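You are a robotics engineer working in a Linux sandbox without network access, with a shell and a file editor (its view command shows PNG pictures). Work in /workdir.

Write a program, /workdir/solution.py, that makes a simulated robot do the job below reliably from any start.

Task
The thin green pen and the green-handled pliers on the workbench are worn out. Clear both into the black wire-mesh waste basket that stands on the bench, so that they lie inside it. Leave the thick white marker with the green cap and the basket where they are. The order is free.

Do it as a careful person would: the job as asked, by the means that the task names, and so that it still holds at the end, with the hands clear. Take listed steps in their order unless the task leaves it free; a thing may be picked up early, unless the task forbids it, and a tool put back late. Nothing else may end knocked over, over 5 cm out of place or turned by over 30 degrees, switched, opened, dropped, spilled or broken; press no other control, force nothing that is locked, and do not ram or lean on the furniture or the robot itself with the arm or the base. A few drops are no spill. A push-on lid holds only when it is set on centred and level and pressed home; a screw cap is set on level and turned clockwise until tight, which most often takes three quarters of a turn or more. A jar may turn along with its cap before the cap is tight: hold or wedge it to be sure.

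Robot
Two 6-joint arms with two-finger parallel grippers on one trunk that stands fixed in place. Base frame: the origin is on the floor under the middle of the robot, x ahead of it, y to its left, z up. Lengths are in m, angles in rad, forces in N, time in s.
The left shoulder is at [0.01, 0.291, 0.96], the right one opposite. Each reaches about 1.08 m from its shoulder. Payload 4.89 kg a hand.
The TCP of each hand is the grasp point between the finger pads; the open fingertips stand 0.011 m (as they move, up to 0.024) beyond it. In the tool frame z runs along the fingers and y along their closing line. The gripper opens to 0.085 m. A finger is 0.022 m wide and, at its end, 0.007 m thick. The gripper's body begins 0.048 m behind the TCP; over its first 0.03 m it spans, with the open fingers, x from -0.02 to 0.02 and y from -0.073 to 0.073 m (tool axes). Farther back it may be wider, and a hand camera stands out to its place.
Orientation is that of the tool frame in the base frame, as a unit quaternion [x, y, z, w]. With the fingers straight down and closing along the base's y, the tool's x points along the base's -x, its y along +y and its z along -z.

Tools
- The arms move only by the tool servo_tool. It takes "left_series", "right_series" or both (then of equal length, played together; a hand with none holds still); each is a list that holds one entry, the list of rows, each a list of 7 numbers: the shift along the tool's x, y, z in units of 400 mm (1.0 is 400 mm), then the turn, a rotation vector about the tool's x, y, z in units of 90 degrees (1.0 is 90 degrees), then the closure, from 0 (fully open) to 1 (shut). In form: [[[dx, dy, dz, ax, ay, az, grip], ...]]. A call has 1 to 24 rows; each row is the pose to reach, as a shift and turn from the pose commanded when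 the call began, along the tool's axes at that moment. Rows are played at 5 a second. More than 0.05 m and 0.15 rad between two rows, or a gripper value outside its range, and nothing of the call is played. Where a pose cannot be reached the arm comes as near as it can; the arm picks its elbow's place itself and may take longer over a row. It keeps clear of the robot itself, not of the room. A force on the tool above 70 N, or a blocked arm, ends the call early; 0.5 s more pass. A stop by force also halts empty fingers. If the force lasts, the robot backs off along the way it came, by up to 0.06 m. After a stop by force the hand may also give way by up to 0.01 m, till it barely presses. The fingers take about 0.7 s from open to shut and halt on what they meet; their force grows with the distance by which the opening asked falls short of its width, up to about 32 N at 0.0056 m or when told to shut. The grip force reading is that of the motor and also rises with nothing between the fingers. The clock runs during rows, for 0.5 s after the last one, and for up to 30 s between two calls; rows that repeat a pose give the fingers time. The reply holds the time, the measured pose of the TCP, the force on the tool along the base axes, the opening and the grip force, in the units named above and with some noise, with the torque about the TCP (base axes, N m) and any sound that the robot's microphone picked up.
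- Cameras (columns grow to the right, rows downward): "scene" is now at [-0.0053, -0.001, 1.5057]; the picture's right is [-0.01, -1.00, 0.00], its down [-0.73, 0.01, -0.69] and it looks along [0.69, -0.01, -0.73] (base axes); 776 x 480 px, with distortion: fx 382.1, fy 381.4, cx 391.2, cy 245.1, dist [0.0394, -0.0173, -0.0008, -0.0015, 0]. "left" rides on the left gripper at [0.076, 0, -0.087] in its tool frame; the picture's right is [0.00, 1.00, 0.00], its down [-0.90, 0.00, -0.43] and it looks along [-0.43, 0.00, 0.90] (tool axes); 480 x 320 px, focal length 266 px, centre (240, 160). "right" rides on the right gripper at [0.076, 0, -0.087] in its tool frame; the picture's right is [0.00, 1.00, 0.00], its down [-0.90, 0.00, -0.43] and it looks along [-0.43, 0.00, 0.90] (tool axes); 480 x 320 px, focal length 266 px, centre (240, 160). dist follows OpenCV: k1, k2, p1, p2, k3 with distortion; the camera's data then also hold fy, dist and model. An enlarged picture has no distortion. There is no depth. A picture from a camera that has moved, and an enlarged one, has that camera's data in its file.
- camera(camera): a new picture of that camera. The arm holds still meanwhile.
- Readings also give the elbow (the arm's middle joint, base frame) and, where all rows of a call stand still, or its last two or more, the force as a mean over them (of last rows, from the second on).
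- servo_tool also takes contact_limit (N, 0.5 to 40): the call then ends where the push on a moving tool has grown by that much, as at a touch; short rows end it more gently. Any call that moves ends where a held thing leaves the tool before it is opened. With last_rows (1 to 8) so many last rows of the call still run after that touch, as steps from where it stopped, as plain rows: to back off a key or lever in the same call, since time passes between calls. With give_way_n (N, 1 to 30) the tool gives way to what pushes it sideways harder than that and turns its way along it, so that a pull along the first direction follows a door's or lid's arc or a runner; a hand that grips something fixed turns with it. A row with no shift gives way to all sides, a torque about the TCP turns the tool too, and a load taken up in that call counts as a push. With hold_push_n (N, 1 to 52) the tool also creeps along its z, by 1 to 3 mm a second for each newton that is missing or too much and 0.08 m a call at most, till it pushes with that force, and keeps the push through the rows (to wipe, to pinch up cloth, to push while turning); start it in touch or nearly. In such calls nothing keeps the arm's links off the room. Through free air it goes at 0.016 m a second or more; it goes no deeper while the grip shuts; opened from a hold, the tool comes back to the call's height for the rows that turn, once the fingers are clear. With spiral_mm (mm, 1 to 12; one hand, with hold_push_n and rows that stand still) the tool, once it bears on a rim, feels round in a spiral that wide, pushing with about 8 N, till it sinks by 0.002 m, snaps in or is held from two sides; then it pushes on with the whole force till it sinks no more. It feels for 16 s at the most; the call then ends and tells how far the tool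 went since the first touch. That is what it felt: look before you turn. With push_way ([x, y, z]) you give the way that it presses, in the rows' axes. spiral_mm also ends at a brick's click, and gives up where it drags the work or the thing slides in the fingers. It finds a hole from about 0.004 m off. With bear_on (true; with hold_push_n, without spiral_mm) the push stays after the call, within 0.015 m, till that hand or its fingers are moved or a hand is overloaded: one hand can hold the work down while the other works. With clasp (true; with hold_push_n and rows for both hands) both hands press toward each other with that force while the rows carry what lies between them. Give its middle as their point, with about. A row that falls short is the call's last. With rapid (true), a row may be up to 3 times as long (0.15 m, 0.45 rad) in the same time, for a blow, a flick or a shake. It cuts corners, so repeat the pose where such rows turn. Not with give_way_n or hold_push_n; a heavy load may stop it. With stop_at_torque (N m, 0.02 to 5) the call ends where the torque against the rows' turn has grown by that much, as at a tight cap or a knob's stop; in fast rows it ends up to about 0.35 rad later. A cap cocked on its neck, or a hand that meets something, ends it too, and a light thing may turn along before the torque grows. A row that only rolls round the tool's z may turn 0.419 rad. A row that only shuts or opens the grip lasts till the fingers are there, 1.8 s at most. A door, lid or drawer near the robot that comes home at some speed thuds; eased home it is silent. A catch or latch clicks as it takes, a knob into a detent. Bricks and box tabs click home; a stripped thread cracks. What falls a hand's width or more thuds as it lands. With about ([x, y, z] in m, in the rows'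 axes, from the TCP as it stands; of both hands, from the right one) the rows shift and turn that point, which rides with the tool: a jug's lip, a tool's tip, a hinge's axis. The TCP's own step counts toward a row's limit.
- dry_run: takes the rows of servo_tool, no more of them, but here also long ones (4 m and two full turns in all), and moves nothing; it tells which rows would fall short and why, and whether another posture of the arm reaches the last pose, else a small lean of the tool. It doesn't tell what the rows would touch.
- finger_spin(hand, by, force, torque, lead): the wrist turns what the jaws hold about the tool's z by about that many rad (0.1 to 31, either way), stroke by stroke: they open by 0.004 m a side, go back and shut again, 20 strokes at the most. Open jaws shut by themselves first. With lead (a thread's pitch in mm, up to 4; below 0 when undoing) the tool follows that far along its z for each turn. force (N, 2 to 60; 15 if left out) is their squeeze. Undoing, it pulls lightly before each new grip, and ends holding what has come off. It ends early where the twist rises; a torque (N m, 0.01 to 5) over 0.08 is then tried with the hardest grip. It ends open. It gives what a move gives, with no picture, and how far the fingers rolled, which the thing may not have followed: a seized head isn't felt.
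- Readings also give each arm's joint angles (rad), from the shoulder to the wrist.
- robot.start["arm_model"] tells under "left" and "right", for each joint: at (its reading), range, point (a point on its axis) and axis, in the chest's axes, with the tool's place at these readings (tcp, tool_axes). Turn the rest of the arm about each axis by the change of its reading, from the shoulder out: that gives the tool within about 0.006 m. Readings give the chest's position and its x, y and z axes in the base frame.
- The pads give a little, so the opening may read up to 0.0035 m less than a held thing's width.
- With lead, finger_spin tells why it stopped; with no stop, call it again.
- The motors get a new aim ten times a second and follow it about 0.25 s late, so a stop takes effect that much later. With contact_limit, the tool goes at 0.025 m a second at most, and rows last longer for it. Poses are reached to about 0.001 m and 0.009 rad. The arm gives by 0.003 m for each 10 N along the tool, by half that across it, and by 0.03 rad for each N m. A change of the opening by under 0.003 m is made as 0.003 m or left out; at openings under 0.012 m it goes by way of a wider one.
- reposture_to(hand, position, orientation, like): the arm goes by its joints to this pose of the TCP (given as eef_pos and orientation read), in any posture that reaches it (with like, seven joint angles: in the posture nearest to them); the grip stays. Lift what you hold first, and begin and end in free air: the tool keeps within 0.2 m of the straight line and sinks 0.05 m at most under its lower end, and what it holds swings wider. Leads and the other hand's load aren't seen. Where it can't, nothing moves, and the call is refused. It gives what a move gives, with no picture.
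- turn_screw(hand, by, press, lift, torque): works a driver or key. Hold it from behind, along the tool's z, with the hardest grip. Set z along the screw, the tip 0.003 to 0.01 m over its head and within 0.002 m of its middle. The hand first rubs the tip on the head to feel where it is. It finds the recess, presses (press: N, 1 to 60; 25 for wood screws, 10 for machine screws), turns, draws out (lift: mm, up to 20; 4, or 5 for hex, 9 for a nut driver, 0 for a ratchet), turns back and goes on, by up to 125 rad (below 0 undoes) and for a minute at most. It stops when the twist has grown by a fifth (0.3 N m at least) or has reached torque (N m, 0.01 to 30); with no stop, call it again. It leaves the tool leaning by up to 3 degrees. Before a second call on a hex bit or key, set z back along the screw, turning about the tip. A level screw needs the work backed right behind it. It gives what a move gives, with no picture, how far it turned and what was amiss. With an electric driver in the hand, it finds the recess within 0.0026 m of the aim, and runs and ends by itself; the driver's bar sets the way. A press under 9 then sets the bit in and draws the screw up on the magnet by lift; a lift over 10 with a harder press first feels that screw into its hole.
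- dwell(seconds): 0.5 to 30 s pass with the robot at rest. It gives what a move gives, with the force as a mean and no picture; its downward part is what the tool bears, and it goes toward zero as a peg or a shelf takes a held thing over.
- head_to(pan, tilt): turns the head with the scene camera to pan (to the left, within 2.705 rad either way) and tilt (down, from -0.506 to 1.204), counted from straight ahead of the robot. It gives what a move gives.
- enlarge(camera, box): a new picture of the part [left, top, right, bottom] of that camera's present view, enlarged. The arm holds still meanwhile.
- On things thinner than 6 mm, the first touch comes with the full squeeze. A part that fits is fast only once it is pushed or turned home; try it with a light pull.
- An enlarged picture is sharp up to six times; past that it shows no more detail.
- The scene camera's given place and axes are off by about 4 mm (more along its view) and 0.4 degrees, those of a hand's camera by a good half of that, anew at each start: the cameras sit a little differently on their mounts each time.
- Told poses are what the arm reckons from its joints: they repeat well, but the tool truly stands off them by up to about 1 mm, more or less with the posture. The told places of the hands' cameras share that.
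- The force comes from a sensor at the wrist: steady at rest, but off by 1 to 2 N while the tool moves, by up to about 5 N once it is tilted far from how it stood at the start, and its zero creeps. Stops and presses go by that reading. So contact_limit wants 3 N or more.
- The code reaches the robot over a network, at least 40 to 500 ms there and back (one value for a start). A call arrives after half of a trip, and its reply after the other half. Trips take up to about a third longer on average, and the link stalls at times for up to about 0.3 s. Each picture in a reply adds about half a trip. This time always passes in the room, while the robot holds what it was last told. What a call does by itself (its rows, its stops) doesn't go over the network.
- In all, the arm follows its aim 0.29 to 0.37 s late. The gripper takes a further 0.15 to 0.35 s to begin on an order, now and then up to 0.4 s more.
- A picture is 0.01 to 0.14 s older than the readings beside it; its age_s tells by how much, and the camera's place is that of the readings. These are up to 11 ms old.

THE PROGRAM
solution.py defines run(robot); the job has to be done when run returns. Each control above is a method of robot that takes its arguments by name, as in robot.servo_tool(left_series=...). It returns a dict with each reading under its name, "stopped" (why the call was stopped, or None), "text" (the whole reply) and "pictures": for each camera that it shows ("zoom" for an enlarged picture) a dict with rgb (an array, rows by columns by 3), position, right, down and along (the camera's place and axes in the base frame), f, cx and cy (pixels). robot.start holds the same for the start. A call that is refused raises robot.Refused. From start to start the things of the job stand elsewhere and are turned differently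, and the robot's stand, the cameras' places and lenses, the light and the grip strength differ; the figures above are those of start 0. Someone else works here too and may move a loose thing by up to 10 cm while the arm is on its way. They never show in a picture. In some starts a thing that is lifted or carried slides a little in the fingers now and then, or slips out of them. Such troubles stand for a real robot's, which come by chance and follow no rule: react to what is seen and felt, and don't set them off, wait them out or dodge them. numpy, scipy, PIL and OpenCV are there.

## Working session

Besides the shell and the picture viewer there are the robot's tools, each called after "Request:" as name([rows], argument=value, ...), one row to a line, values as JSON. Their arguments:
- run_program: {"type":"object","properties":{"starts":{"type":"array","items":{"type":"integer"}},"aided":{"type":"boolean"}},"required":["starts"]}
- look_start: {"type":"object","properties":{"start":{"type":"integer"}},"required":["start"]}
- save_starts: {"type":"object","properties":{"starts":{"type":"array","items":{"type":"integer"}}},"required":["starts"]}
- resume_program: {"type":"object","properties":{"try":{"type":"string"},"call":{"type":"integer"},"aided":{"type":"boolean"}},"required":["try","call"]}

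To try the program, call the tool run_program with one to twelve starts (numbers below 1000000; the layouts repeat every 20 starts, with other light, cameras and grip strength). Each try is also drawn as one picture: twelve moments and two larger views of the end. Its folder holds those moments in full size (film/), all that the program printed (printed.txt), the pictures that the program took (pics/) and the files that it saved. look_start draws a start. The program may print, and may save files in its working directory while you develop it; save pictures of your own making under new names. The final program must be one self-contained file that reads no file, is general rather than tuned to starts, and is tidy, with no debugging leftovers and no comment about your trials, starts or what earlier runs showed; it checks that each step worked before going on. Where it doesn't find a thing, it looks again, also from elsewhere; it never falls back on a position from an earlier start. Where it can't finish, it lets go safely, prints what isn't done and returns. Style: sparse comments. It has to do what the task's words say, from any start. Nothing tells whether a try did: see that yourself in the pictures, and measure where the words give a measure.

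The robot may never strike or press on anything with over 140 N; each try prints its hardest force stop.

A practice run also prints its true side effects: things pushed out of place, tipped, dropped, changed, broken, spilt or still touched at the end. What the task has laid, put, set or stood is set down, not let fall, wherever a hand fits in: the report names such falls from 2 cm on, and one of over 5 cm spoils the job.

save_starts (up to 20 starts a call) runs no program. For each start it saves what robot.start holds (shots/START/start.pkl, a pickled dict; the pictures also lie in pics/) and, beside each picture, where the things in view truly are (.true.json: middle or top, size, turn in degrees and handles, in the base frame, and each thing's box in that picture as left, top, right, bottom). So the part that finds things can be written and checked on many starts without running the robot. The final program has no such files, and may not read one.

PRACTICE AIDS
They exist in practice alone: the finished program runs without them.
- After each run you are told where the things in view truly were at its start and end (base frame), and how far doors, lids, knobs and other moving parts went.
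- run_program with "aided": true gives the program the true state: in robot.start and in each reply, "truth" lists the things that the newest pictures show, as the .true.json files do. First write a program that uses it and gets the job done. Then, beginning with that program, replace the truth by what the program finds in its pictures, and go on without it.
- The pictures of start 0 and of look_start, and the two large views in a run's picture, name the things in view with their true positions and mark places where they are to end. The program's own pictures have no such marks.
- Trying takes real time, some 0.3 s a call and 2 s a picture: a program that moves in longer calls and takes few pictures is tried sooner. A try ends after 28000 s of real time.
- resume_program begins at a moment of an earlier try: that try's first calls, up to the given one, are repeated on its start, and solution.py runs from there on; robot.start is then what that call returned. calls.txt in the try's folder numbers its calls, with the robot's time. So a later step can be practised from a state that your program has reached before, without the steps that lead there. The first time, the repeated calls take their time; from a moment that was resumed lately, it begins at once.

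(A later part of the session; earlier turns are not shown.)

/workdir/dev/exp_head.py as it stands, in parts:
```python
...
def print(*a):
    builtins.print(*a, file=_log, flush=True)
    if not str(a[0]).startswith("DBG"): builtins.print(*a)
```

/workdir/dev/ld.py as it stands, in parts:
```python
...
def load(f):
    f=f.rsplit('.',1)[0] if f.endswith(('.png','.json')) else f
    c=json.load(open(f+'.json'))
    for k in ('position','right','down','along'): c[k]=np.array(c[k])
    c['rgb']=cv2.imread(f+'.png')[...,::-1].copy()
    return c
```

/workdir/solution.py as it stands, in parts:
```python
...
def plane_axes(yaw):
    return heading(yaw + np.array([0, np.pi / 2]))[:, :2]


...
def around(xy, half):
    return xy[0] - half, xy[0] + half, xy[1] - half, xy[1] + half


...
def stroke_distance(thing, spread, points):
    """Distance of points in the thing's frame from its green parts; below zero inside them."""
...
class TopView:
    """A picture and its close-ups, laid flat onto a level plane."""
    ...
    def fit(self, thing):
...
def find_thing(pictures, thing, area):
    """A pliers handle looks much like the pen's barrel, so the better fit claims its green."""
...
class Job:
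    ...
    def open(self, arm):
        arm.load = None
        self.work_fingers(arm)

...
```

Request:
run_program(starts=[400,401,402,403,404,405,406,407,408,409,410,411])

```text
start 400: the program ran to its end; ended at 205 s after 88 calls; force stops 0; side effects: none; picture: runs/019_start400/film.png
truly, at the start (base frame, m): pen middle [0.598, -0.374, 0.785], turned -93.0 degrees; waste paper basket middle [0.683, -0.034, 0.925], turned -172.0 degrees; pliers middle [0.714, 0.347, 0.788], turned -177.0 degrees
truly, at the end (base frame, m): pen middle [0.66, -0.059, 0.788], turned 178.0 degrees; waste paper basket middle [0.682, -0.034, 0.925], turned -172.0 degrees; pliers middle [0.668, -0.019, 0.792], turned -179.0 degrees
truly, parts that move: sprung holder jaw slides from 0 (shut) to 10 (open) mm: -0.2 at the start, -0.2 to -0.2 on the way, -0.2 at the end; kitchen scale tare button slides from 0 (shut) to 2 (open) mm: -0 at the start, -0 to -0 on the way, -0 at the end; top drawer unit drawer slides from 0 (shut) to 328 (open) mm: 0 at the start, 0 to 0 on the way, 0 at the end; small carton flap turns from 0 (shut) to 88 (open) degrees: 0 at the start, 0 to 0 on the way, 0 at the end; brass wool slides from 0 (shut) to 8 (open) mm: -0 at the start, -0 to -0 on the way, -0 at the end; test button slides from 0 (shut) to 2 (open) mm: -0 at the start, -0 to -0 on the way, -0 at the end; tester lid turns from 0 (shut) to 95 (open) degrees: -0 at the start, -0 to -0 on the way, -0 at the end; flash button slides from 0 (shut) to 2 (open) mm: -0 at the start, -0 to -0 on the way, -0 at the end
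Setback: lost sight of the pliers
pen: in the basket
pliers: in the basket

start 401: the program ran to its end; ended at 305 s after 133 calls; force stops 0; side effects: none; picture: runs/019_start401/film.png
truly, at the start (base frame, m): pen middle [0.753, -0.176, 0.785], turned 98.0 degrees; waste paper basket middle [0.77, 0.05, 0.925], turned -90.0 degrees; pliers middle [0.77, 0.424, 0.788], turned -19.0 degrees
truly, at the end (base frame, m): pen middle [0.77, -0.022, 0.788], turned -1.0 degrees; waste paper basket middle [0.77, 0.05, 0.925], turned -90.0 degrees; pliers middle [0.758, 0.047, 0.792], turned 2.0 degrees
truly, parts that move: sprung holder jaw slides from 0 (shut) to 10 (open) mm: -0.2 at the start, -0.2 to -0.2 on the way, -0.2 at the end; small carton flap turns from 0 (shut) to 88 (open) degrees: 0 at the start, 0 to 0 on the way, 0 at the end; brass wool slides from 0 (shut) to 8 (open) mm: -0 at the start, -0 to -0 on the way, -0 at the end; test button slides from 0 (shut) to 2 (open) mm: -0 at the start, -0 to -0 on the way, -0 at the end; flash button slides from 0 (shut) to 2 (open) mm: -0 at the start, -0 to -0 on the way, -0 at the end; tester lid turns from 0 (shut) to 95 (open) degrees: -0 at the start, -0 to -0 on the way, -0 at the end; tester pressure plate slides from 0 (shut) to 12 (open) mm: -0 at the start, -0 to -0 on the way, -0 at the end; voltage dial turns from 0 (shut) to 270 (open) degrees: 0 at the start, 0 to 0 on the way, 0 at the end
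Setback: stopped in row 7 (left hand): the held thing left the tool; the commanded pose is now the measured one
Setback: stopped in row 7 (left hand): the held thing left the tool; the commanded pose is now the measured one
Setback: stopped in row 12 (left hand): the held thing left the tool; the commanded pose is now the measured one
pen: in the basket
pliers: in the basket

start 402: the program ran to its end; ended at 433 s after 176 calls; force stops 0; side effects: none; picture: runs/019_start402/film.png
truly, at the start (base frame, m): pen middle [0.649, -0.201, 0.785], turned -36.0 degrees; waste paper basket middle [0.72, 0.05, 0.925], turned -90.0 degrees; pliers middle [0.653, 0.416, 0.788], turned -108.0 degrees
truly, at the end (base frame, m): pen middle [0.697, 0.017, 0.789], turned 1.0 degrees; waste paper basket middle [0.72, 0.05, 0.925], turned -90.0 degrees; pliers middle [0.704, 0.048, 0.792], turned -177.0 degrees
truly, parts that move: sprung holder jaw slides from 0 (shut) to 10 (open) mm: -0.2 at the start, -0.2 to -0.2 on the way, -0.2 at the end; small carton flap turns from 0 (shut) to 88 (open) degrees: 0 at the start, 0 to 0 on the way, 0 at the end; top drawer unit drawer slides from 0 (shut) to 328 (open) mm: 0 at the start, 0 to 0 on the way, 0 at the end; brass wool slides from 0 (shut) to 8 (open) mm: -0 at the start, -0 to -0 on the way, -0 at the end; test button slides from 0 (shut) to 2 (open) mm: -0 at the start, -0 to -0 on the way, -0 at the end; flash button slides from 0 (shut) to 2 (open) mm: -0 at the start, -0 to -0 on the way, -0 at the end; tester lid turns from 0 (shut) to 95 (open) degrees: -0 at the start, -0 to -0 on the way, -0 at the end; tester pressure plate slides from 0 (shut) to 12 (open) mm: -0 at the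 start, -0 to -0 on the way, -0 at the end
Setback: stopped in row 11 (left hand): the held thing left the tool; the commanded pose is now the measured one
Setback: stopped in row 7 (left hand): the held thing left the tool; the commanded pose is now the measured one
pen: in the basket
pliers: in the basket

start 403: the program ran to its end; ended at 247 s after 113 calls; force stops 0; side effects: none; picture: runs/019_start403/film.png
truly, at the start (base frame, m): pen middle [0.618, -0.416, 0.785], turned 91.0 degrees; waste paper basket middle [0.72, -0.05, 0.925], turned -90.0 degrees; pliers middle [0.642, 0.447, 0.788], turned 69.0 degrees
truly, at the end (base frame, m): pen middle [0.693, -0.084, 0.789], turned 177.0 degrees; waste paper basket middle [0.72, -0.05, 0.925], turned -90.0 degrees; pliers middle [0.709, -0.057, 0.792], turned -4.0 degrees
truly, parts that move: kitchen scale tare button slides from 0 (shut) to 2 (open) mm: -0 at the start, -0 to -0 on the way, -0 at the end; sprung holder jaw slides from 0 (shut) to 10 (open) mm: -0.2 at the start, -0.2 to -0.2 on the way, -0.2 at the end; top drawer unit drawer slides from 0 (shut) to 328 (open) mm: 0 at the start, 0 to 0 on the way, 0 at the end; enrol button slides from 0 (shut) to 2 (open) mm: -0 at the start, -0 to -0 on the way, -0 at the end; brass wool slides from 0 (shut) to 8 (open) mm: -0 at the start, -0 to -0 on the way, -0 at the end; small carton flap turns from 0 (shut) to 88 (open) degrees: 0 at the start, 0 to 0 on the way, 0 at the end; tester lid turns from 0 (shut) to 95 (open) degrees: -0 at the start, -0 to -0 on the way, -0 at the end; tester pressure plate slides from 0 (shut) to 12 (open) mm: -0 at the start, -0 to -0 on the way, -0 at the end
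Setback: lost sight of the pen
Setback: stopped in row 6 (left hand): the held thing left the tool; the commanded pose is now the measured one
pen: in the basket
pliers: in the basket

start 404: the program ran to its end; ended at 201 s after 97 calls; force stops 0; side effects: none; picture: runs/019_start404/film.png
truly, at the start (base frame, m): pen middle [0.684, -0.254, 0.785], turned 50.0 degrees; waste paper basket middle [0.72, 0.0, 0.925], turned -90.0 degrees; pliers middle [0.749, 0.191, 0.788], turned 180.0 degrees
truly, at the end (base frame, m): pen middle [0.702, -0.052, 0.788], turned -5.0 degrees; waste paper basket middle [0.722, 0.0, 0.925], turned -90.0 degrees; pliers middle [0.733, 0.004, 0.792], turned -178.0 degrees
truly, parts that move: sprung holder jaw slides from 0 (shut) to 10 (open) mm: -0.2 at the start, -0.2 to -0.2 on the way, -0.2 at the end; small carton flap turns from 0 (shut) to 88 (open) degrees: 0 at the start, 0 to 0 on the way, 0 at the end; brass wool slides from 0 (shut) to 8 (open) mm: -0 at the start, -0 to -0 on the way, -0 at the end; flash button slides from 0 (shut) to 2 (open) mm: -0 at the start, -0 to -0 on the way, -0 at the end; test button slides from 0 (shut) to 2 (open) mm: -0 at the start, -0 to -0 on the way, -0 at the end; tester lid turns from 0 (shut) to 95 (open) degrees: -0 at the start, -0 to -0 on the way, -0 at the end; voltage dial turns from 0 (shut) to 270 (open) degrees: 0 at the start, 0 to 0 on the way, 0 at the end; tester pressure plate slides from 0 (shut) to 12 (open) mm: -0 at the start, -0 to -0 on the way, -0 at the end
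Setback: lost sight of the pen
Setback: stopped in row 9 (left hand): the held thing left the tool; the commanded pose is now the measured one
pen: in the basket
pliers: in the basket

start 405: the program ran to its end; ended at 196 s after 72 calls; force stops 0; side effects: none; picture: runs/019_start405/film.png
truly, at the start (base frame, m): pen middle [0.593, -0.304, 0.785], turned 105.0 degrees; waste paper basket middle [0.67, -0.05, 0.925], turned -90.0 degrees; pliers middle [0.582, 0.362, 0.788], turned -66.0 degrees
truly, at the end (base frame, m): pen middle [0.656, -0.078, 0.789], turned -179.0 degrees; waste paper basket middle [0.67, -0.05, 0.925], turned -90.0 degrees; pliers middle [0.669, -0.039, 0.792], turned -1.0 degrees; marker pen middle [0.66, -0.48, 0.789], turned -10.0 degrees
truly, parts that move: sprung holder jaw slides from 0 (shut) to 10 (open) mm: -0.2 at the start, -0.2 to -0.2 on the way, -0.2 at the end; small carton flap turns from 0 (shut) to 88 (open) degrees: 0 at the start, 0 to 0 on the way, 0 at the end; top drawer unit drawer slides from 0 (shut) to 328 (open) mm: 0 at the start, 0 to 0 on the way, 0 at the end; brass wool slides from 0 (shut) to 8 (open) mm: -0 at the start, -0 to -0 on the way, -0 at the end; test button slides from 0 (shut) to 2 (open) mm: -0 at the start, -0 to -0 on the way, -0 at the end; flash button slides from 0 (shut) to 2 (open) mm: -0 at the start, -0 to -0 on the way, -0 at the end; tester lid turns from 0 (shut) to 95 (open) degrees: -0 at the start, -0 to -0 on the way, -0 at the end; tester pressure plate slides from 0 (shut) to 12 (open) mm: -0 at the start, -0 to -0 on the way, -0 at the end
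pen: in the basket
pliers: in the basket

start 406: the program ran to its end; ended at 365 s after 148 calls; force stops 0; side effects: none; picture: runs/019_start406/film.png
truly, at the start (base frame, m): pen middle [0.589, -0.205, 0.785], turned 43.0 degrees; waste paper basket middle [0.67, 0.0, 0.925], turned -90.0 degrees; pliers middle [0.661, 0.298, 0.788], turned 52.0 degrees
truly, at the end (base frame, m): pen middle [0.649, -0.032, 0.789], turned -1.0 degrees; waste paper basket middle [0.67, 0.0, 0.925], turned -90.0 degrees; pliers middle [0.662, -0.002, 0.792], turned -1.0 degrees; marker pen middle [0.66, -0.43, 0.789], turned -10.0 degrees
truly, parts that move: sprung holder jaw slides from 0 (shut) to 10 (open) mm: -0.2 at the start, -0.2 to -0.2 on the way, -0.2 at the end; small carton flap turns from 0 (shut) to 88 (open) degrees: 0 at the start, 0 to 0 on the way, 0 at the end; top drawer unit drawer slides from 0 (shut) to 328 (open) mm: 0 at the start, 0 to 0 on the way, 0 at the end; brass wool slides from 0 (shut) to 8 (open) mm: -0 at the start, -0 to -0 on the way, -0 at the end; flash button slides from 0 (shut) to 2 (open) mm: -0 at the start, -0 to -0 on the way, -0 at the end; test button slides from 0 (shut) to 2 (open) mm: -0 at the start, -0 to -0 on the way, -0 at the end; tester lid turns from 0 (shut) to 95 (open) degrees: -0 at the start, -0 to -0 on the way, -0 at the end; tester pressure plate slides from 0 (shut) to 12 (open) mm: -0 at the start, -0 to -0 on the way, -0 at the end
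Cannot see the pliers.
Cannot see the pliers.
pen: in the basket
pliers: NOT DONE

start 407: the program ran to its end; ended at 158 s after 72 calls; force stops 0; side effects: none; picture: runs/019_start407/film.png
truly, at the start (base frame, m): pen middle [0.804, -0.324, 0.785], turned -4.0 degrees; waste paper basket middle [0.74, 0.037, 0.925], turned -88.0 degrees; pliers middle [0.738, 0.456, 0.788], turned -164.0 degrees
truly, at the end (base frame, m): pen middle [0.719, 0.002, 0.788], turned 2.0 degrees; waste paper basket middle [0.74, 0.037, 0.925], turned -88.0 degrees; pliers middle [0.724, 0.048, 0.792], turned -179.0 degrees
truly, parts that move: sprung holder jaw slides from 0 (shut) to 10 (open) mm: -0.2 at the start, -0.2 to -0.2 on the way, -0.2 at the end; brass wool slides from 0 (shut) to 8 (open) mm: -0 at the start, -0 to -0 on the way, -0 at the end; top drawer unit drawer slides from 0 (shut) to 328 (open) mm: 0 at the start, 0 to 0 on the way, 0 at the end; small carton flap turns from 0 (shut) to 88 (open) degrees: 0 at the start, 0 to 0 on the way, 0 at the end; tester lid turns from 0 (shut) to 95 (open) degrees: -0 at the start, -0 to -0 on the way, -0 at the end; test button slides from 0 (shut) to 2 (open) mm: -0 at the start, -0 to -0 on the way, -0 at the end; tester pressure plate slides from 0 (shut) to 12 (open) mm: -0 at the start, -0 to -0 on the way, -0 at the end; voltage dial turns from 0 (shut) to 270 (open) degrees: 0 at the start, 0 to 0 on the way, 0 at the end
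pen: in the basket
pliers: in the basket

start 408: the program ran to its end; ended at 185 s after 72 calls; force stops 0; side effects: none; picture: runs/019_start408/film.png
truly, at the start (base frame, m): pen middle [0.633, -0.218, 0.785], turned -95.0 degrees; waste paper basket middle [0.67, 0.0, 0.925], turned -90.0 degrees; pliers middle [0.685, 0.268, 0.788], turned -168.0 degrees
truly, at the end (base frame, m): pen middle [0.643, -0.039, 0.79], turned 174.0 degrees; waste paper basket middle [0.669, 0.0, 0.925], turned -90.0 degrees; pliers middle [0.655, 0.024, 0.792], turned -177.0 degrees; marker pen middle [0.66, -0.43, 0.789], turned -10.0 degrees
truly, parts that move: sprung holder jaw slides from 0 (shut) to 10 (open) mm: -0.2 at the start, -0.2 to -0.2 on the way, -0.2 at the end; small carton flap turns from 0 (shut) to 88 (open) degrees: 0 at the start, 0 to 0 on the way, 0 at the end; top drawer unit drawer slides from 0 (shut) to 328 (open) mm: 0 at the start, 0 to 0 on the way, 0 at the end; brass wool slides from 0 (shut) to 8 (open) mm: -0 at the start, -0 to -0 on the way, -0 at the end; flash button slides from 0 (shut) to 2 (open) mm: -0 at the start, -0 to -0 on the way, -0 at the end; test button slides from 0 (shut) to 2 (open) mm: -0 at the start, -0 to -0 on the way, -0 at the end; tester lid turns from 0 (shut) to 95 (open) degrees: -0 at the start, -0 to -0 on the way, -0 at the end; tester pressure plate slides from 0 (shut) to 12 (open) mm: -0 at the start, -0 to -0 on the way, -0 at the end
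pen: in the basket
pliers: in the basket

start 409: the program ran to its end; ended at 199 s after 95 calls; force stops 0; side effects: none; picture: runs/019_start409/film.png
truly, at the start (base frame, m): pen middle [0.712, -0.224, 0.785], turned -86.0 degrees; waste paper basket middle [0.67, 0.0, 0.925], turned -90.0 degrees; pliers middle [0.645, 0.462, 0.788], turned -153.0 degrees
truly, at the end (base frame, m): pen middle [0.65, -0.018, 0.79], turned 177.0 degrees; waste paper basket middle [0.67, 0.0, 0.925], turned -90.0 degrees; pliers middle [0.655, 0.025, 0.792], turned -175.0 degrees; marker pen middle [0.66, -0.43, 0.789], turned -10.0 degrees
truly, parts that move: sprung holder jaw slides from 0 (shut) to 10 (open) mm: -0.2 at the start, -0.2 to -0.2 on the way, -0.2 at the end; small carton flap turns from 0 (shut) to 88 (open) degrees: 0 at the start, 0 to 0 on the way, 0 at the end; brass wool slides from 0 (shut) to 8 (open) mm: -0 at the start, -0 to -0 on the way, -0 at the end; top drawer unit drawer slides from 0 (shut) to 328 (open) mm: 0 at the start, 0 to 0 on the way, 0 at the end; tester lid turns from 0 (shut) to 95 (open) degrees: -0 at the start, -0 to -0 on the way, -0 at the end; test button slides from 0 (shut) to 2 (open) mm: -0 at the start, -0 to -0 on the way, -0 at the end; tester pressure plate slides from 0 (shut) to 12 (open) mm: -0 at the start, -0 to -0 on the way, -0 at the end; voltage dial turns from 0 (shut) to 270 (open) degrees: 0 at the start, 0 to 0 on the way, 0 at the end
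Setback: the place of the pen has changed
Setback: stopped in row 10 (right hand): the held thing left the tool; the commanded pose is now the measured one
pen: in the basket
pliers: in the basket

start 410: the program ran to its end; ended at 255 s after 115 calls; force stops 0; side effects: none; picture: runs/019_start410/film.png
truly, at the start (base frame, m): pen middle [0.862, -0.338, 0.785], turned -167.0 degrees; waste paper basket middle [0.72, 0.05, 0.925], turned -90.0 degrees; pliers middle [0.679, 0.256, 0.788], turned -177.0 degrees
truly, at the end (base frame, m): pen middle [0.693, 0.01, 0.79], turned 177.0 degrees; waste paper basket middle [0.719, 0.05, 0.925], turned -90.0 degrees; pliers middle [0.703, 0.064, 0.792], turned -176.0 degrees
truly, parts that move: brass wool slides from 0 (shut) to 8 (open) mm: -0 at the start, -0 to -0 on the way, -0 at the end; sprung holder jaw slides from 0 (shut) to 10 (open) mm: -0.2 at the start, -0.2 to -0.2 on the way, -0.2 at the end; enrol button slides from 0 (shut) to 2 (open) mm: -0 at the start, -0 to -0 on the way, -0 at the end; small carton flap turns from 0 (shut) to 88 (open) degrees: 0 at the start, 0 to 0 on the way, 0 at the end; flash button slides from 0 (shut) to 2 (open) mm: -0 at the start, -0 to -0 on the way, -0 at the end; test button slides from 0 (shut) to 2 (open) mm: -0 at the start, -0 to -0 on the way, -0 at the end; tester lid turns from 0 (shut) to 95 (open) degrees: -0 at the start, -0 to -0 on the way, -0 at the end; tester pressure plate slides from 0 (shut) to 12 (open) mm: -0 at the start, -0 to -0 on the way, -0 at the end
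Setback: the place of the pen has changed
Setback: stopped in row 6 (left hand): the held thing left the tool; the commanded pose is now the measured one
pen: in the basket
pliers: in the basket

start 411: the program ran to its end; ended at 173 s after 72 calls; force stops 0; side effects: none; picture: runs/019_start411/film.png
truly, at the start (base frame, m): pen middle [0.599, -0.291, 0.785], turned 14.0 degrees; waste paper basket middle [0.67, -0.05, 0.925], turned -90.0 degrees; pliers middle [0.758, 0.427, 0.788], turned -75.0 degrees
truly, at the end (base frame, m): pen middle [0.65, -0.08, 0.789], turned 1.0 degrees; waste paper basket middle [0.67, -0.05, 0.925], turned -90.0 degrees; pliers middle [0.675, -0.037, 0.792], turned 0.0 degrees; marker pen middle [0.66, -0.48, 0.789], turned -10.0 degrees
truly, parts that move: sprung holder jaw slides from 0 (shut) to 10 (open) mm: -0.2 at the start, -0.2 to -0.2 on the way, -0.2 at the end; small carton flap turns from 0 (shut) to 88 (open) degrees: 0 at the start, 0 to 0 on the way, 0 at the end; brass wool slides from 0 (shut) to 8 (open) mm: -0 at the start, -0 to -0 on the way, -0 at the end; top drawer unit drawer slides from 0 (shut) to 328 (open) mm: 0 at the start, 0 to 0 on the way, 0 at the end; tester lid turns from 0 (shut) to 95 (open) degrees: -0 at the start, -0 to -0 on the way, -0 at the end; tester pressure plate slides from 0 (shut) to 12 (open) mm: -0 at the start, -0 to -0 on the way, -0 at the end; test button slides from 0 (shut) to 2 (open) mm: -0 at the start, -0 to -0 on the way, -0 at the end; voltage dial turns from 0 (shut) to 270 (open) degrees: 0 at the start, 0 to 0 on the way, 0 at the end
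pen: in the basket
pliers: in the basket
```

```bash
cd /workdir && cp solution.py dev/solution_v019.py && ls runs/019_start406 runs/019_start406/pics | head -150 | tr '\n' ' '; echo; sed -n 55,85p runs/019_start406/calls.txt | cut -c1-150; cat dev/mt.py
```

```text
runs/019_start406: calls.txt film film.png pics printed.txt solution.py  runs/019_start406/pics: 000_left.json 000_left.png 000_right.json 000_right.png 000_scene.json 000_scene.png 005_scene.json 005_scene.png 006_scene.json 006_scene.png 007_zoom.json 007_zoom.png 008_zoom.json 008_zoom.png 009_zoom.json 009_zoom.png 012_right.json 012_right.png 014_right.json 014_right.png 015_zoom.json 015_zoom.png 020_right.json 020_right.png 022_right.json 022_right.png 026_right.json 026_right.png 036_right.json 036_right.png 047_right.json 047_right.png 048_zoom.json 048_zoom.png 052_scene.json 052_scene.png 053_zoom.json 053_zoom.png 054_zoom.json 054_zoom.png 055_zoom.json 055_zoom.png 058_left.json 058_left.png 060_left.json 060_left.png 061_zoom.json 061_zoom.png 066_left.json 066_left.png 068_left.json 068_left.png 072_left.json 072_left.png 081_left.json 081_left.png 091_left.json 091_left.png 092_zoom.json 092_zoom.png 095_scene.json 095_scene.png 096_zoom.json 096_zoom.png 097_zoom.json 097_zoom.png 098_zoom.json 098_zoom.png 100_right.json 100_right.png 103_right.json 103_right.png 104_zoom.json 104_zoom.png 108_left.json 108_left.png 109_zoom.json 109_zoom.png 112_left.json 112_left.png 113_zoom.json 113_zoom.png 115_left.json 115_left.png 116_zoom.json 116_zoom.png 119_left.json 119_left.png 120_zoom.json 120_zoom.png 124_right.json 124_right.png 125_zoom.json 125_zoom.png 127_right.json 127_right.png 128_zoom.json 128_zoom.png 132_left.json 132_left.png 133_zoom.json 133_zoom.png 137_right.json 137_right.png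 138_zoom.json 138_zoom.png 140_scene.json 140_scene.png 141_zoom.json 141_zoom.png 142_zoom.json 142_zoom.png 143_zoom.json 143_zoom.png 145_right.json 145_right.png 147_right.json 147_right.png 148_zoom.json 148_zoom.png 152_left.json 152_left.png 153_zoom.json 153_zoom.png 155_left.json 155_left.png 156_zoom.json 156_zoom.png 159_left.json 159_left.png 160_zoom.json 160_zoom.png 162_left.json 162_left.png 163_zoom.json 163_zoom.png 167_right.json 167_right.png 168_zoom.json 168_zoom.png 170_right.json 
55 126.8 s camera
56 130.9 s servo_tool
57 132.2 s servo_tool
58 134.4 s servo_tool
59 137.7 s servo_tool
60 141.1 s servo_tool
61 144.4 s servo_tool
62 144.6 s camera
63 146.3 s servo_tool
64 150.0 s servo_tool
65 153.7 s servo_tool
66 155.4 s servo_tool
67 156.7 s servo_tool
68 161.0 s servo_tool
69 162.6 s servo_tool
70 162.8 s camera
71 165.7 s enlarge
72 172.3 s servo_tool
73 172.6 s camera
74 172.9 s enlarge
75 173.2 s enlarge
76 173.5 s enlarge
77 181.0 s servo_tool
78 181.2 s camera
79 183.1 s servo_tool
80 183.3 s camera
81 186.0 s enlarge
82 192.8 s servo_tool
83 197.3 s servo_tool
84 197.5 s camera
85 202.6 s enlarge
import sys,cv2,numpy as np
out,cols,w=sys.argv[1],int(sys.argv[2]),int(sys.argv[3]); fs=sys.argv[4:]
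ims=[]
for f in fs:
    im=cv2.imread(f); h=int(w*2/3); s=min(w/im.shape[1],h/im.shape[0])
    im=cv2.resize(im,None,fx=s,fy=s,interpolation=cv2.INTER_AREA if s<1 else cv2.INTER_CUBIC)
    c=np.zeros((h,w,3),np.uint8); c[:min(h,im.shape[0]),:min(w,im.shape[1])]=im[:h,:w]
    cv2.putText(c,f.split('/')[-1],(3,14),0,0.45,(0,255,255),1); ims.append(c)
while len(ims)%cols: ims.append(np.zeros_like(ims[0]))
cv2.imwrite(out,np.vstack([np.hstack(ims[i:i+cols]) for i in range(0,len(ims),cols)]))
```

View /workdir/runs/019_start406/film.png

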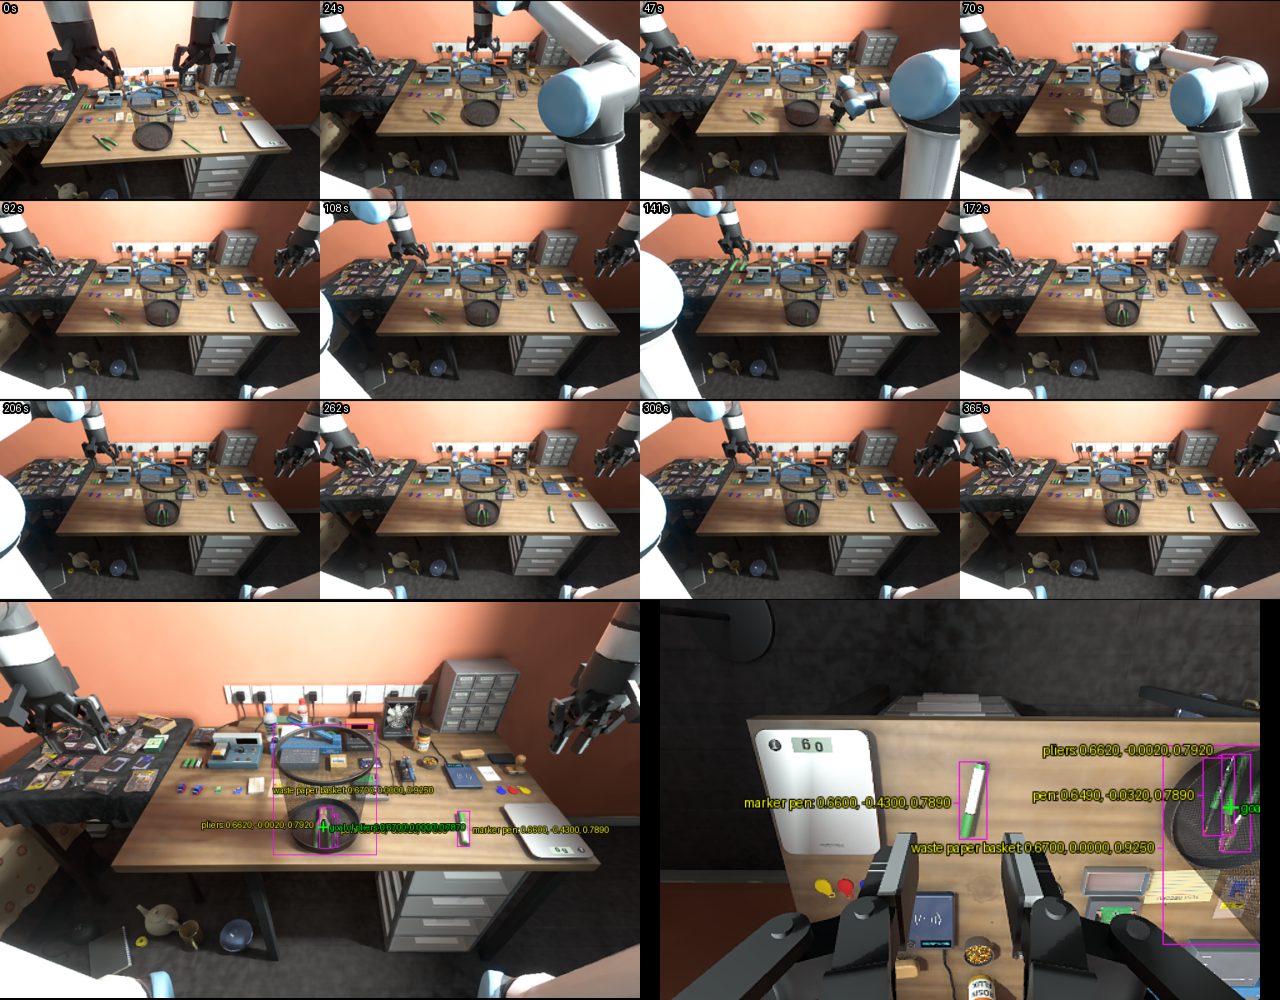

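```bash
cd /workdir && python dev/mt.py /tmp/m406.png 3 480 runs/019_start406/pics/{091_left,092_zoom,103_right,104_zoom,108_left,109_zoom}.png; ls dev; cat > dev/inb.py <<'EOF'
import sys,json,glob,os,numpy as np,cv2,importlib.util
def loadmod(p):
    s=importlib.util.spec_from_file_location('S',p); m=importlib.util.module_from_spec(s); s.loader.exec_module(m); return m
def pic(f):
    j=json.load(open(f[:-4]+'.json')); d={k:(np.array(v) if isinstance(v,list) else v) for k,v in j.items()}
    d['rgb']=cv2.imread(f)[...,::-1].copy(); return d
if __name__=='__main__':
    S=loadmod('solution.py')
    print(json.load(open('runs/019_start406/pics/091_left.json')))
    for a,b in (('091_left','092_zoom'),('103_right','104_zoom'),('108_left','109_zoom')):
        P=[pic(f'runs/019_start406/pics/{n}.png') for n in (a,b)]
        v=S.TopView(P,S.around(np.array([0.66,0]),0.16),S.BENCH+0.008)
        print(v.fit(S.PLIERS)[:4], v.fit(S.PEN)[:4], S.find_thing(P,S.PLIERS,S.around(np.array([0.66,0]),0.16))[:4])
        cv2.imwrite(f'/tmp/g_{a}.png',np.uint8(v.green*255))
EOF
python dev/inb.py
```

```text
a.png
armm.py
b.png
base.py
build.sh
drops.py
ds.py
ev.py
ev2.py
exp1.py
exp2.py
exp3.py
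exp4.py
exp5.py
exp_head.py
geo.py
layers.py
ld.py
m0.png
m1.png
m2.png
m3.png
m4.png
mont.py
mt.py
opt.py
p1_see.py
p2_arm.py
p3_job.py
short.py
slips.py
solution_v019.py
stat.py
t1.py
t2.py
t3.py
t4.py
{'position': [0.5444, -0.0035, 1.2527], 'right': [-0.0022, 1.0, -0.0006], 'down': [0.9037, 0.0023, 0.4283], 'along': [0.4283, 0.0004, -0.9037], 'f': 266.3, 'cx': 240.0, 'cy': 160.0, 'age_s': 0.044}
(array([0.65925, 0.00275]), np.float32(0.71674466), np.float64(-0.007000000000000117), np.float64(0.0105)) (array([0.66191438, 0.020039  ]), np.float64(0.7249109148979187), np.float64(-0.06026646259971624), np.float64(0.0)) (array([ 0.62739008, -0.04195416]), np.float32(0.20562628), np.float64(-1.6377963267948965), np.float64(0.22949999999999998))
(array([0.66053859, 0.00655225]), np.float32(0.692093), np.float64(-0.006266462599716416), np.float64(0.0105)) (array([0.6405, 0.026 ]), np.float64(0.7269726991653442), np.float64(-0.020000000000000018), np.float64(0.0)) (array([ 0.63171  , -0.0401807]), np.float32(0.19404761), np.float64(-1.46452986419518), np.float64(0.24))
(array([0.65925, 0.00325]), np.float32(0.66846347), np.float64(0.007000000000000117), np.float64(0.0105)) (array([0.63941438, 0.023461  ]), np.float64(0.6755677461624146), np.float64(0.03426646259971644), np.float64(0.0)) (array([ 0.63071  , -0.0431807]), np.float32(0.17078567), np.float64(-1.48452986419518), np.float64(0.24))
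```

View /tmp/m406.png

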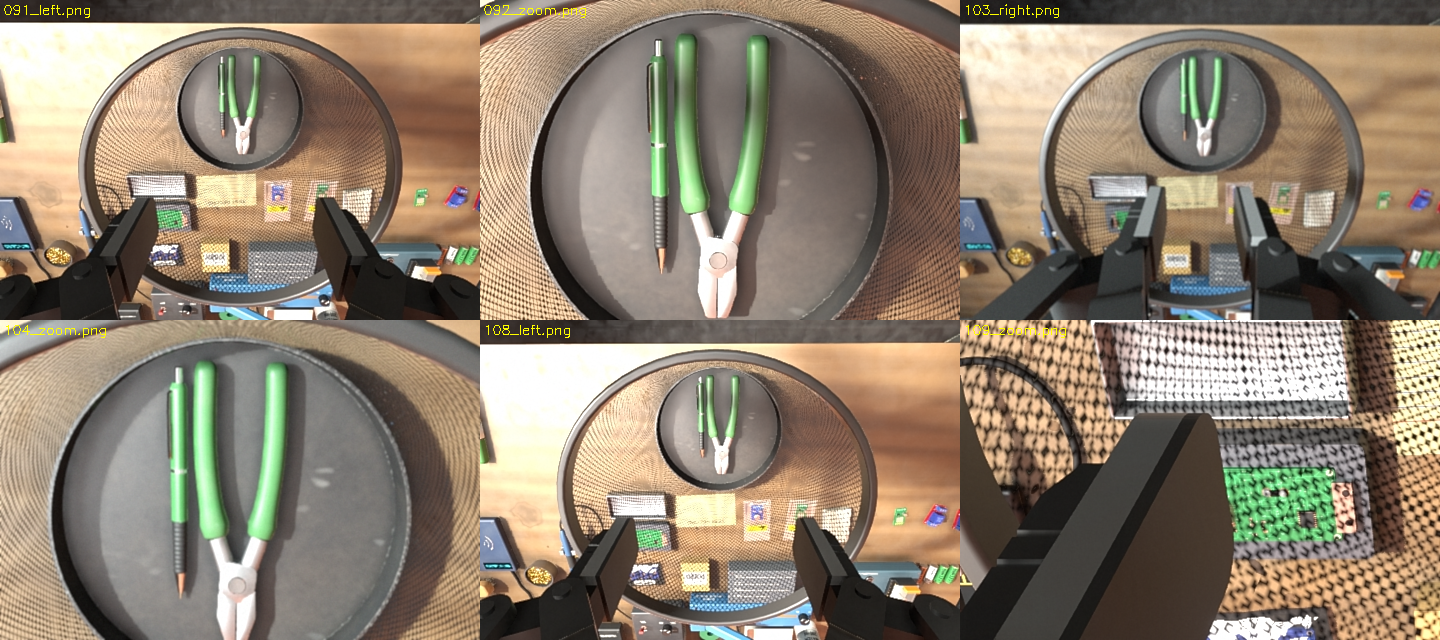

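```bash
cd /workdir && nproc && cat > dev/conf.py <<'EOF'
import sys,glob,os,pickle,numpy as np,cv2
sys.path.insert(0,'dev')
from inb import loadmod,pic
from multiprocessing import Pool
cv2.setNumThreads(1)
S=loadmod('solution.py')
def job(pair):
    a,b=pair
    P=[pic(a),pic(b)]
    z=P[1]; h,w=z['rgb'].shape[:2]
    ray=z['along']+z['right']*(w/2-z['cx'])/z['f']+z['down']*(h/2-z['cy'])/z['f']
    c=(z['position']+ray*(S.BENCH-z['position'][2])/ray[2])[:2]
    v=S.TopView(P,S.around(c,0.16),S.BENCH+0.007)
    pl,pe=v.fit(S.PLIERS),v.fit(S.PEN)
    pts=pe.xy+np.outer(np.linspace(-0.055,0.01,8),S.plane_axes(pe.yaw)[0])
    d=S.stroke_distance(S.PLIERS,pl.spread,(pts-pl.xy)@S.plane_axes(pl.yaw).T)
    return a,b,tuple(pl[:4]),tuple(pe[:4]),float(np.mean(d<0.003))
pairs=[]
for r in sorted(glob.glob('runs/0*')):
    if r.split('/')[1][:3]=='018': continue
    for b in sorted(glob.glob(r+'/pics/*_zoom.png')):
        n=int(os.path.basename(b)[:3]) if os.path.basename(b)[3]=='_' else int(os.path.basename(b)[:4])
        for s in ('left','right'):
            a=f'{r}/pics/{n-1:03d}_{s}.png'
            if os.path.exists(a): pairs.append((a,b))
print(len(pairs))
with Pool(os.cpu_count()) as p: R=p.map(job,pairs,4)
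pickle.dump(R,open('/tmp/conf.pkl','wb'))
EOF
OMP_NUM_THREADS=1 OPENBLAS_NUM_THREADS=1 timeout 560 python dev/conf.py; python - <<'EOF'
import pickle
R=pickle.load(open('/tmp/conf.pkl','rb'))
C=[r for r in R if r[4]>0.4 and r[2][1]>0.38 and r[3][1]>0.45]
print(len(C))
C.sort(key=lambda r:r[2][1]-r[3][1])
for r in C[:60]: print(r[1][5:],'pl %.2f pen %.2f'%(r[2][1],r[3][1]),r[2][0].round(3),'spread %.2f'%r[2][3])
EOF
```

```text
2
753
302
014_start137/pics/045_zoom.png pl 0.39 pen 0.92 [ 0.683 -0.4  ] spread 0.15
013_start117/pics/457_zoom.png pl 0.40 pen 0.92 [ 0.729 -0.406] spread 0.16
013_start117/pics/389_zoom.png pl 0.40 pen 0.92 [ 0.729 -0.406] spread 0.16
013_start117/pics/285_zoom.png pl 0.40 pen 0.91 [ 0.73  -0.406] spread 0.16
013_start117/pics/214_zoom.png pl 0.40 pen 0.91 [ 0.729 -0.406] spread 0.16
013_start117/pics/177_zoom.png pl 0.40 pen 0.91 [ 0.729 -0.406] spread 0.16
013_start117/pics/319_zoom.png pl 0.39 pen 0.91 [ 0.729 -0.406] spread 0.16
013_start117/pics/249_zoom.png pl 0.40 pen 0.91 [ 0.728 -0.406] spread 0.16
016_start317/pics/015_zoom.png pl 0.39 pen 0.91 [ 0.73  -0.404] spread 0.14
013_start117/pics/423_zoom.png pl 0.40 pen 0.91 [ 0.729 -0.407] spread 0.16
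013_start117/pics/491_zoom.png pl 0.40 pen 0.91 [ 0.729 -0.406] spread 0.16
013_start117/pics/354_zoom.png pl 0.40 pen 0.91 [ 0.729 -0.406] spread 0.16
014_start137/pics/015_zoom.png pl 0.40 pen 0.91 [ 0.73  -0.404] spread 0.15
014_start117/pics/015_zoom.png pl 0.39 pen 0.90 [ 0.728 -0.407] spread 0.15
014_start157/pics/015_zoom.png pl 0.39 pen 0.88 [ 0.729 -0.406] spread 0.14
013_start117/pics/266_zoom.png pl 0.39 pen 0.85 [ 0.685 -0.4  ] spread 0.12
013_start117/pics/158_zoom.png pl 0.40 pen 0.85 [ 0.685 -0.4  ] spread 0.12
013_start117/pics/473_zoom.png pl 0.41 pen 0.85 [ 0.684 -0.4  ] spread 0.12
013_start117/pics/371_zoom.png pl 0.42 pen 0.85 [ 0.684 -0.401] spread 0.12
013_start117/pics/439_zoom.png pl 0.42 pen 0.85 [ 0.683 -0.401] spread 0.12
013_start117/pics/301_zoom.png pl 0.42 pen 0.85 [ 0.683 -0.401] spread 0.12
013_start117/pics/195_zoom.png pl 0.43 pen 0.85 [ 0.683 -0.401] spread 0.13
013_start117/pics/230_zoom.png pl 0.43 pen 0.85 [ 0.682 -0.401] spread 0.14
013_start117/pics/336_zoom.png pl 0.43 pen 0.85 [ 0.682 -0.401] spread 0.13
013_start117/pics/405_zoom.png pl 0.43 pen 0.85 [ 0.682 -0.401] spread 0.13
015_start205/pics/223_zoom.png pl 0.61 pen 0.78 [0.592 0.349] spread 0.00
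015_start205/pics/151_zoom.png pl 0.63 pen 0.79 [0.592 0.35 ] spread 0.00
015_start205/pics/175_zoom.png pl 0.63 pen 0.79 [0.592 0.35 ] spread 0.00
015_start205/pics/247_zoom.png pl 0.63 pen 0.78 [0.592 0.351] spread 0.00
017_start304/pics/370_zoom.png pl 0.62 pen 0.76 [0.702 0.134] spread 0.00
015_start205/pics/271_zoom.png pl 0.64 pen 0.79 [0.591 0.35 ] spread 0.00
017_start304/pics/575_zoom.png pl 0.62 pen 0.76 [0.702 0.135] spread 0.00
017_start304/pics/508_zoom.png pl 0.63 pen 0.76 [0.703 0.135] spread 0.01
017_start304/pics/619_zoom.png pl 0.63 pen 0.77 [0.703 0.135] spread 0.00
017_start304/pics/393_zoom.png pl 0.63 pen 0.77 [0.702 0.135] spread 0.00
017_start304/pics/347_zoom.png pl 0.63 pen 0.77 [0.703 0.135] spread 0.01
017_start304/pics/641_zoom.png pl 0.63 pen 0.76 [0.703 0.135] spread 0.01
017_start304/pics/324_zoom.png pl 0.64 pen 0.77 [0.703 0.135] spread 0.01
017_start304/pics/462_zoom.png pl 0.63 pen 0.76 [0.703 0.135] spread 0.00
017_start304/pics/485_zoom.png pl 0.64 pen 0.77 [0.703 0.135] spread 0.00
017_start304/pics/439_zoom.png pl 0.64 pen 0.77 [0.703 0.135] spread 0.01
017_start304/pics/531_zoom.png pl 0.64 pen 0.77 [0.703 0.135] spread 0.01
015_start205/pics/200_zoom.png pl 0.66 pen 0.79 [0.591 0.351] spread 0.00
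017_start304/pics/597_zoom.png pl 0.64 pen 0.76 [0.703 0.135] spread 0.01
017_start304/pics/416_zoom.png pl 0.64 pen 0.76 [0.703 0.135] spread 0.01
017_start304/pics/553_zoom.png pl 0.65 pen 0.77 [0.704 0.135] spread 0.01
017_start304/pics/276_zoom.png pl 0.66 pen 0.77 [0.704 0.135] spread 0.01
017_start304/pics/663_zoom.png pl 0.65 pen 0.76 [0.716 0.135] spread 0.02
015_start205/pics/294_zoom.png pl 0.67 pen 0.78 [0.591 0.352] spread 0.00
017_start304/pics/300_zoom.png pl 0.66 pen 0.76 [0.705 0.135] spread 0.01
015_start205/pics/125_zoom.png pl 0.71 pen 0.79 [0.59  0.354] spread 0.00
015_start205/pics/100_zoom.png pl 0.70 pen 0.78 [0.59  0.353] spread 0.00
003_start0/pics/025_zoom.png pl 0.58 pen 0.65 [ 0.767 -0.032] spread 0.03
019_start406/pics/148_zoom.png pl 0.69 pen 0.72 [0.66  0.006] spread 0.01
019_start406/pics/104_zoom.png pl 0.69 pen 0.71 [0.66  0.007] spread 0.01
006_start1/pics/204_zoom.png pl 0.67 pen 0.69 [0.771 0.06 ] spread 0.00
009_start3/pics/136_zoom.png pl 0.69 pen 0.71 [ 0.703 -0.046] spread 0.01
019_start406/pics/133_zoom.png pl 0.72 pen 0.73 [0.661 0.002] spread 0.01
009_start1/pics/084_zoom.png pl 0.73 pen 0.74 [0.755 0.06 ] spread 0.01
019_start406/pics/092_zoom.png pl 0.72 pen 0.71 [0.66  0.003] spread 0.01
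```

```bash
cd /workdir && python dev/mt.py /tmp/mc.png 3 420 runs/013_start117/pics/195_zoom.png runs/015_start205/pics/223_zoom.png runs/017_start304/pics/370_zoom.png runs/003_start0/pics/025_zoom.png runs/006_start1/pics/204_zoom.png runs/009_start3/pics/136_zoom.png; python - <<'EOF'
import pickle,numpy as np
R=pickle.load(open('/tmp/conf.pkl','rb'))
print(np.histogram([r[2][1] for r in R],np.arange(0,1.01,0.05))[0])
print(np.histogram([r[3][1] for r in R if r[4]<=0.4 or r[2][1]<0.45],np.arange(0,1.01,0.05))[0])
for r in R:
    if 0.44<r[2][1]<0.61: print(r[1][5:],'pl %.2f pen %.2f ov %.1f'%(r[2][1],r[3][1],r[4]),r[2][0].round(3),'spread %.2f'%r[2][3])
EOF
grep -n "def find_thing" -A 12 dev/p1_see.py
```

```text
[  0   5  42  61 224  45  16  34  11   0   0   1  22  11  27  15  31 164
  44   0]
[  0   0   5   4  35  31  13  10  21   4  14   5   7   2  12  22  18 102
 171   0]
003_start0/pics/025_zoom.png pl 0.58 pen 0.65 ov 1.0 [ 0.767 -0.032] spread 0.03
015_start205/pics/223_zoom.png pl 0.61 pen 0.78 ov 0.8 [0.592 0.349] spread 0.00
019_start406/pics/128_zoom.png pl 0.61 pen 0.57 ov 1.0 [0.663 0.011] spread 0.00
019_start406/pics/171_zoom.png pl 0.61 pen 0.57 ov 1.0 [0.663 0.011] spread 0.00
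272:def find_thing(pictures, thing, area):
273-    """A pliers handle looks much like the pen's barrel, so the better fit claims its green."""
274-    view = TopView(pictures, area, BENCH + thing.height)
275-    other = PLIERS if thing is PEN else PEN
276-    spot, rival = view.fit(thing), view.fit(other)
277-    if rival.score > max(spot.score, THING_SEEN):
278-        view.erase(other, rival)
279-        spot = view.fit(thing)
280-    return spot
```

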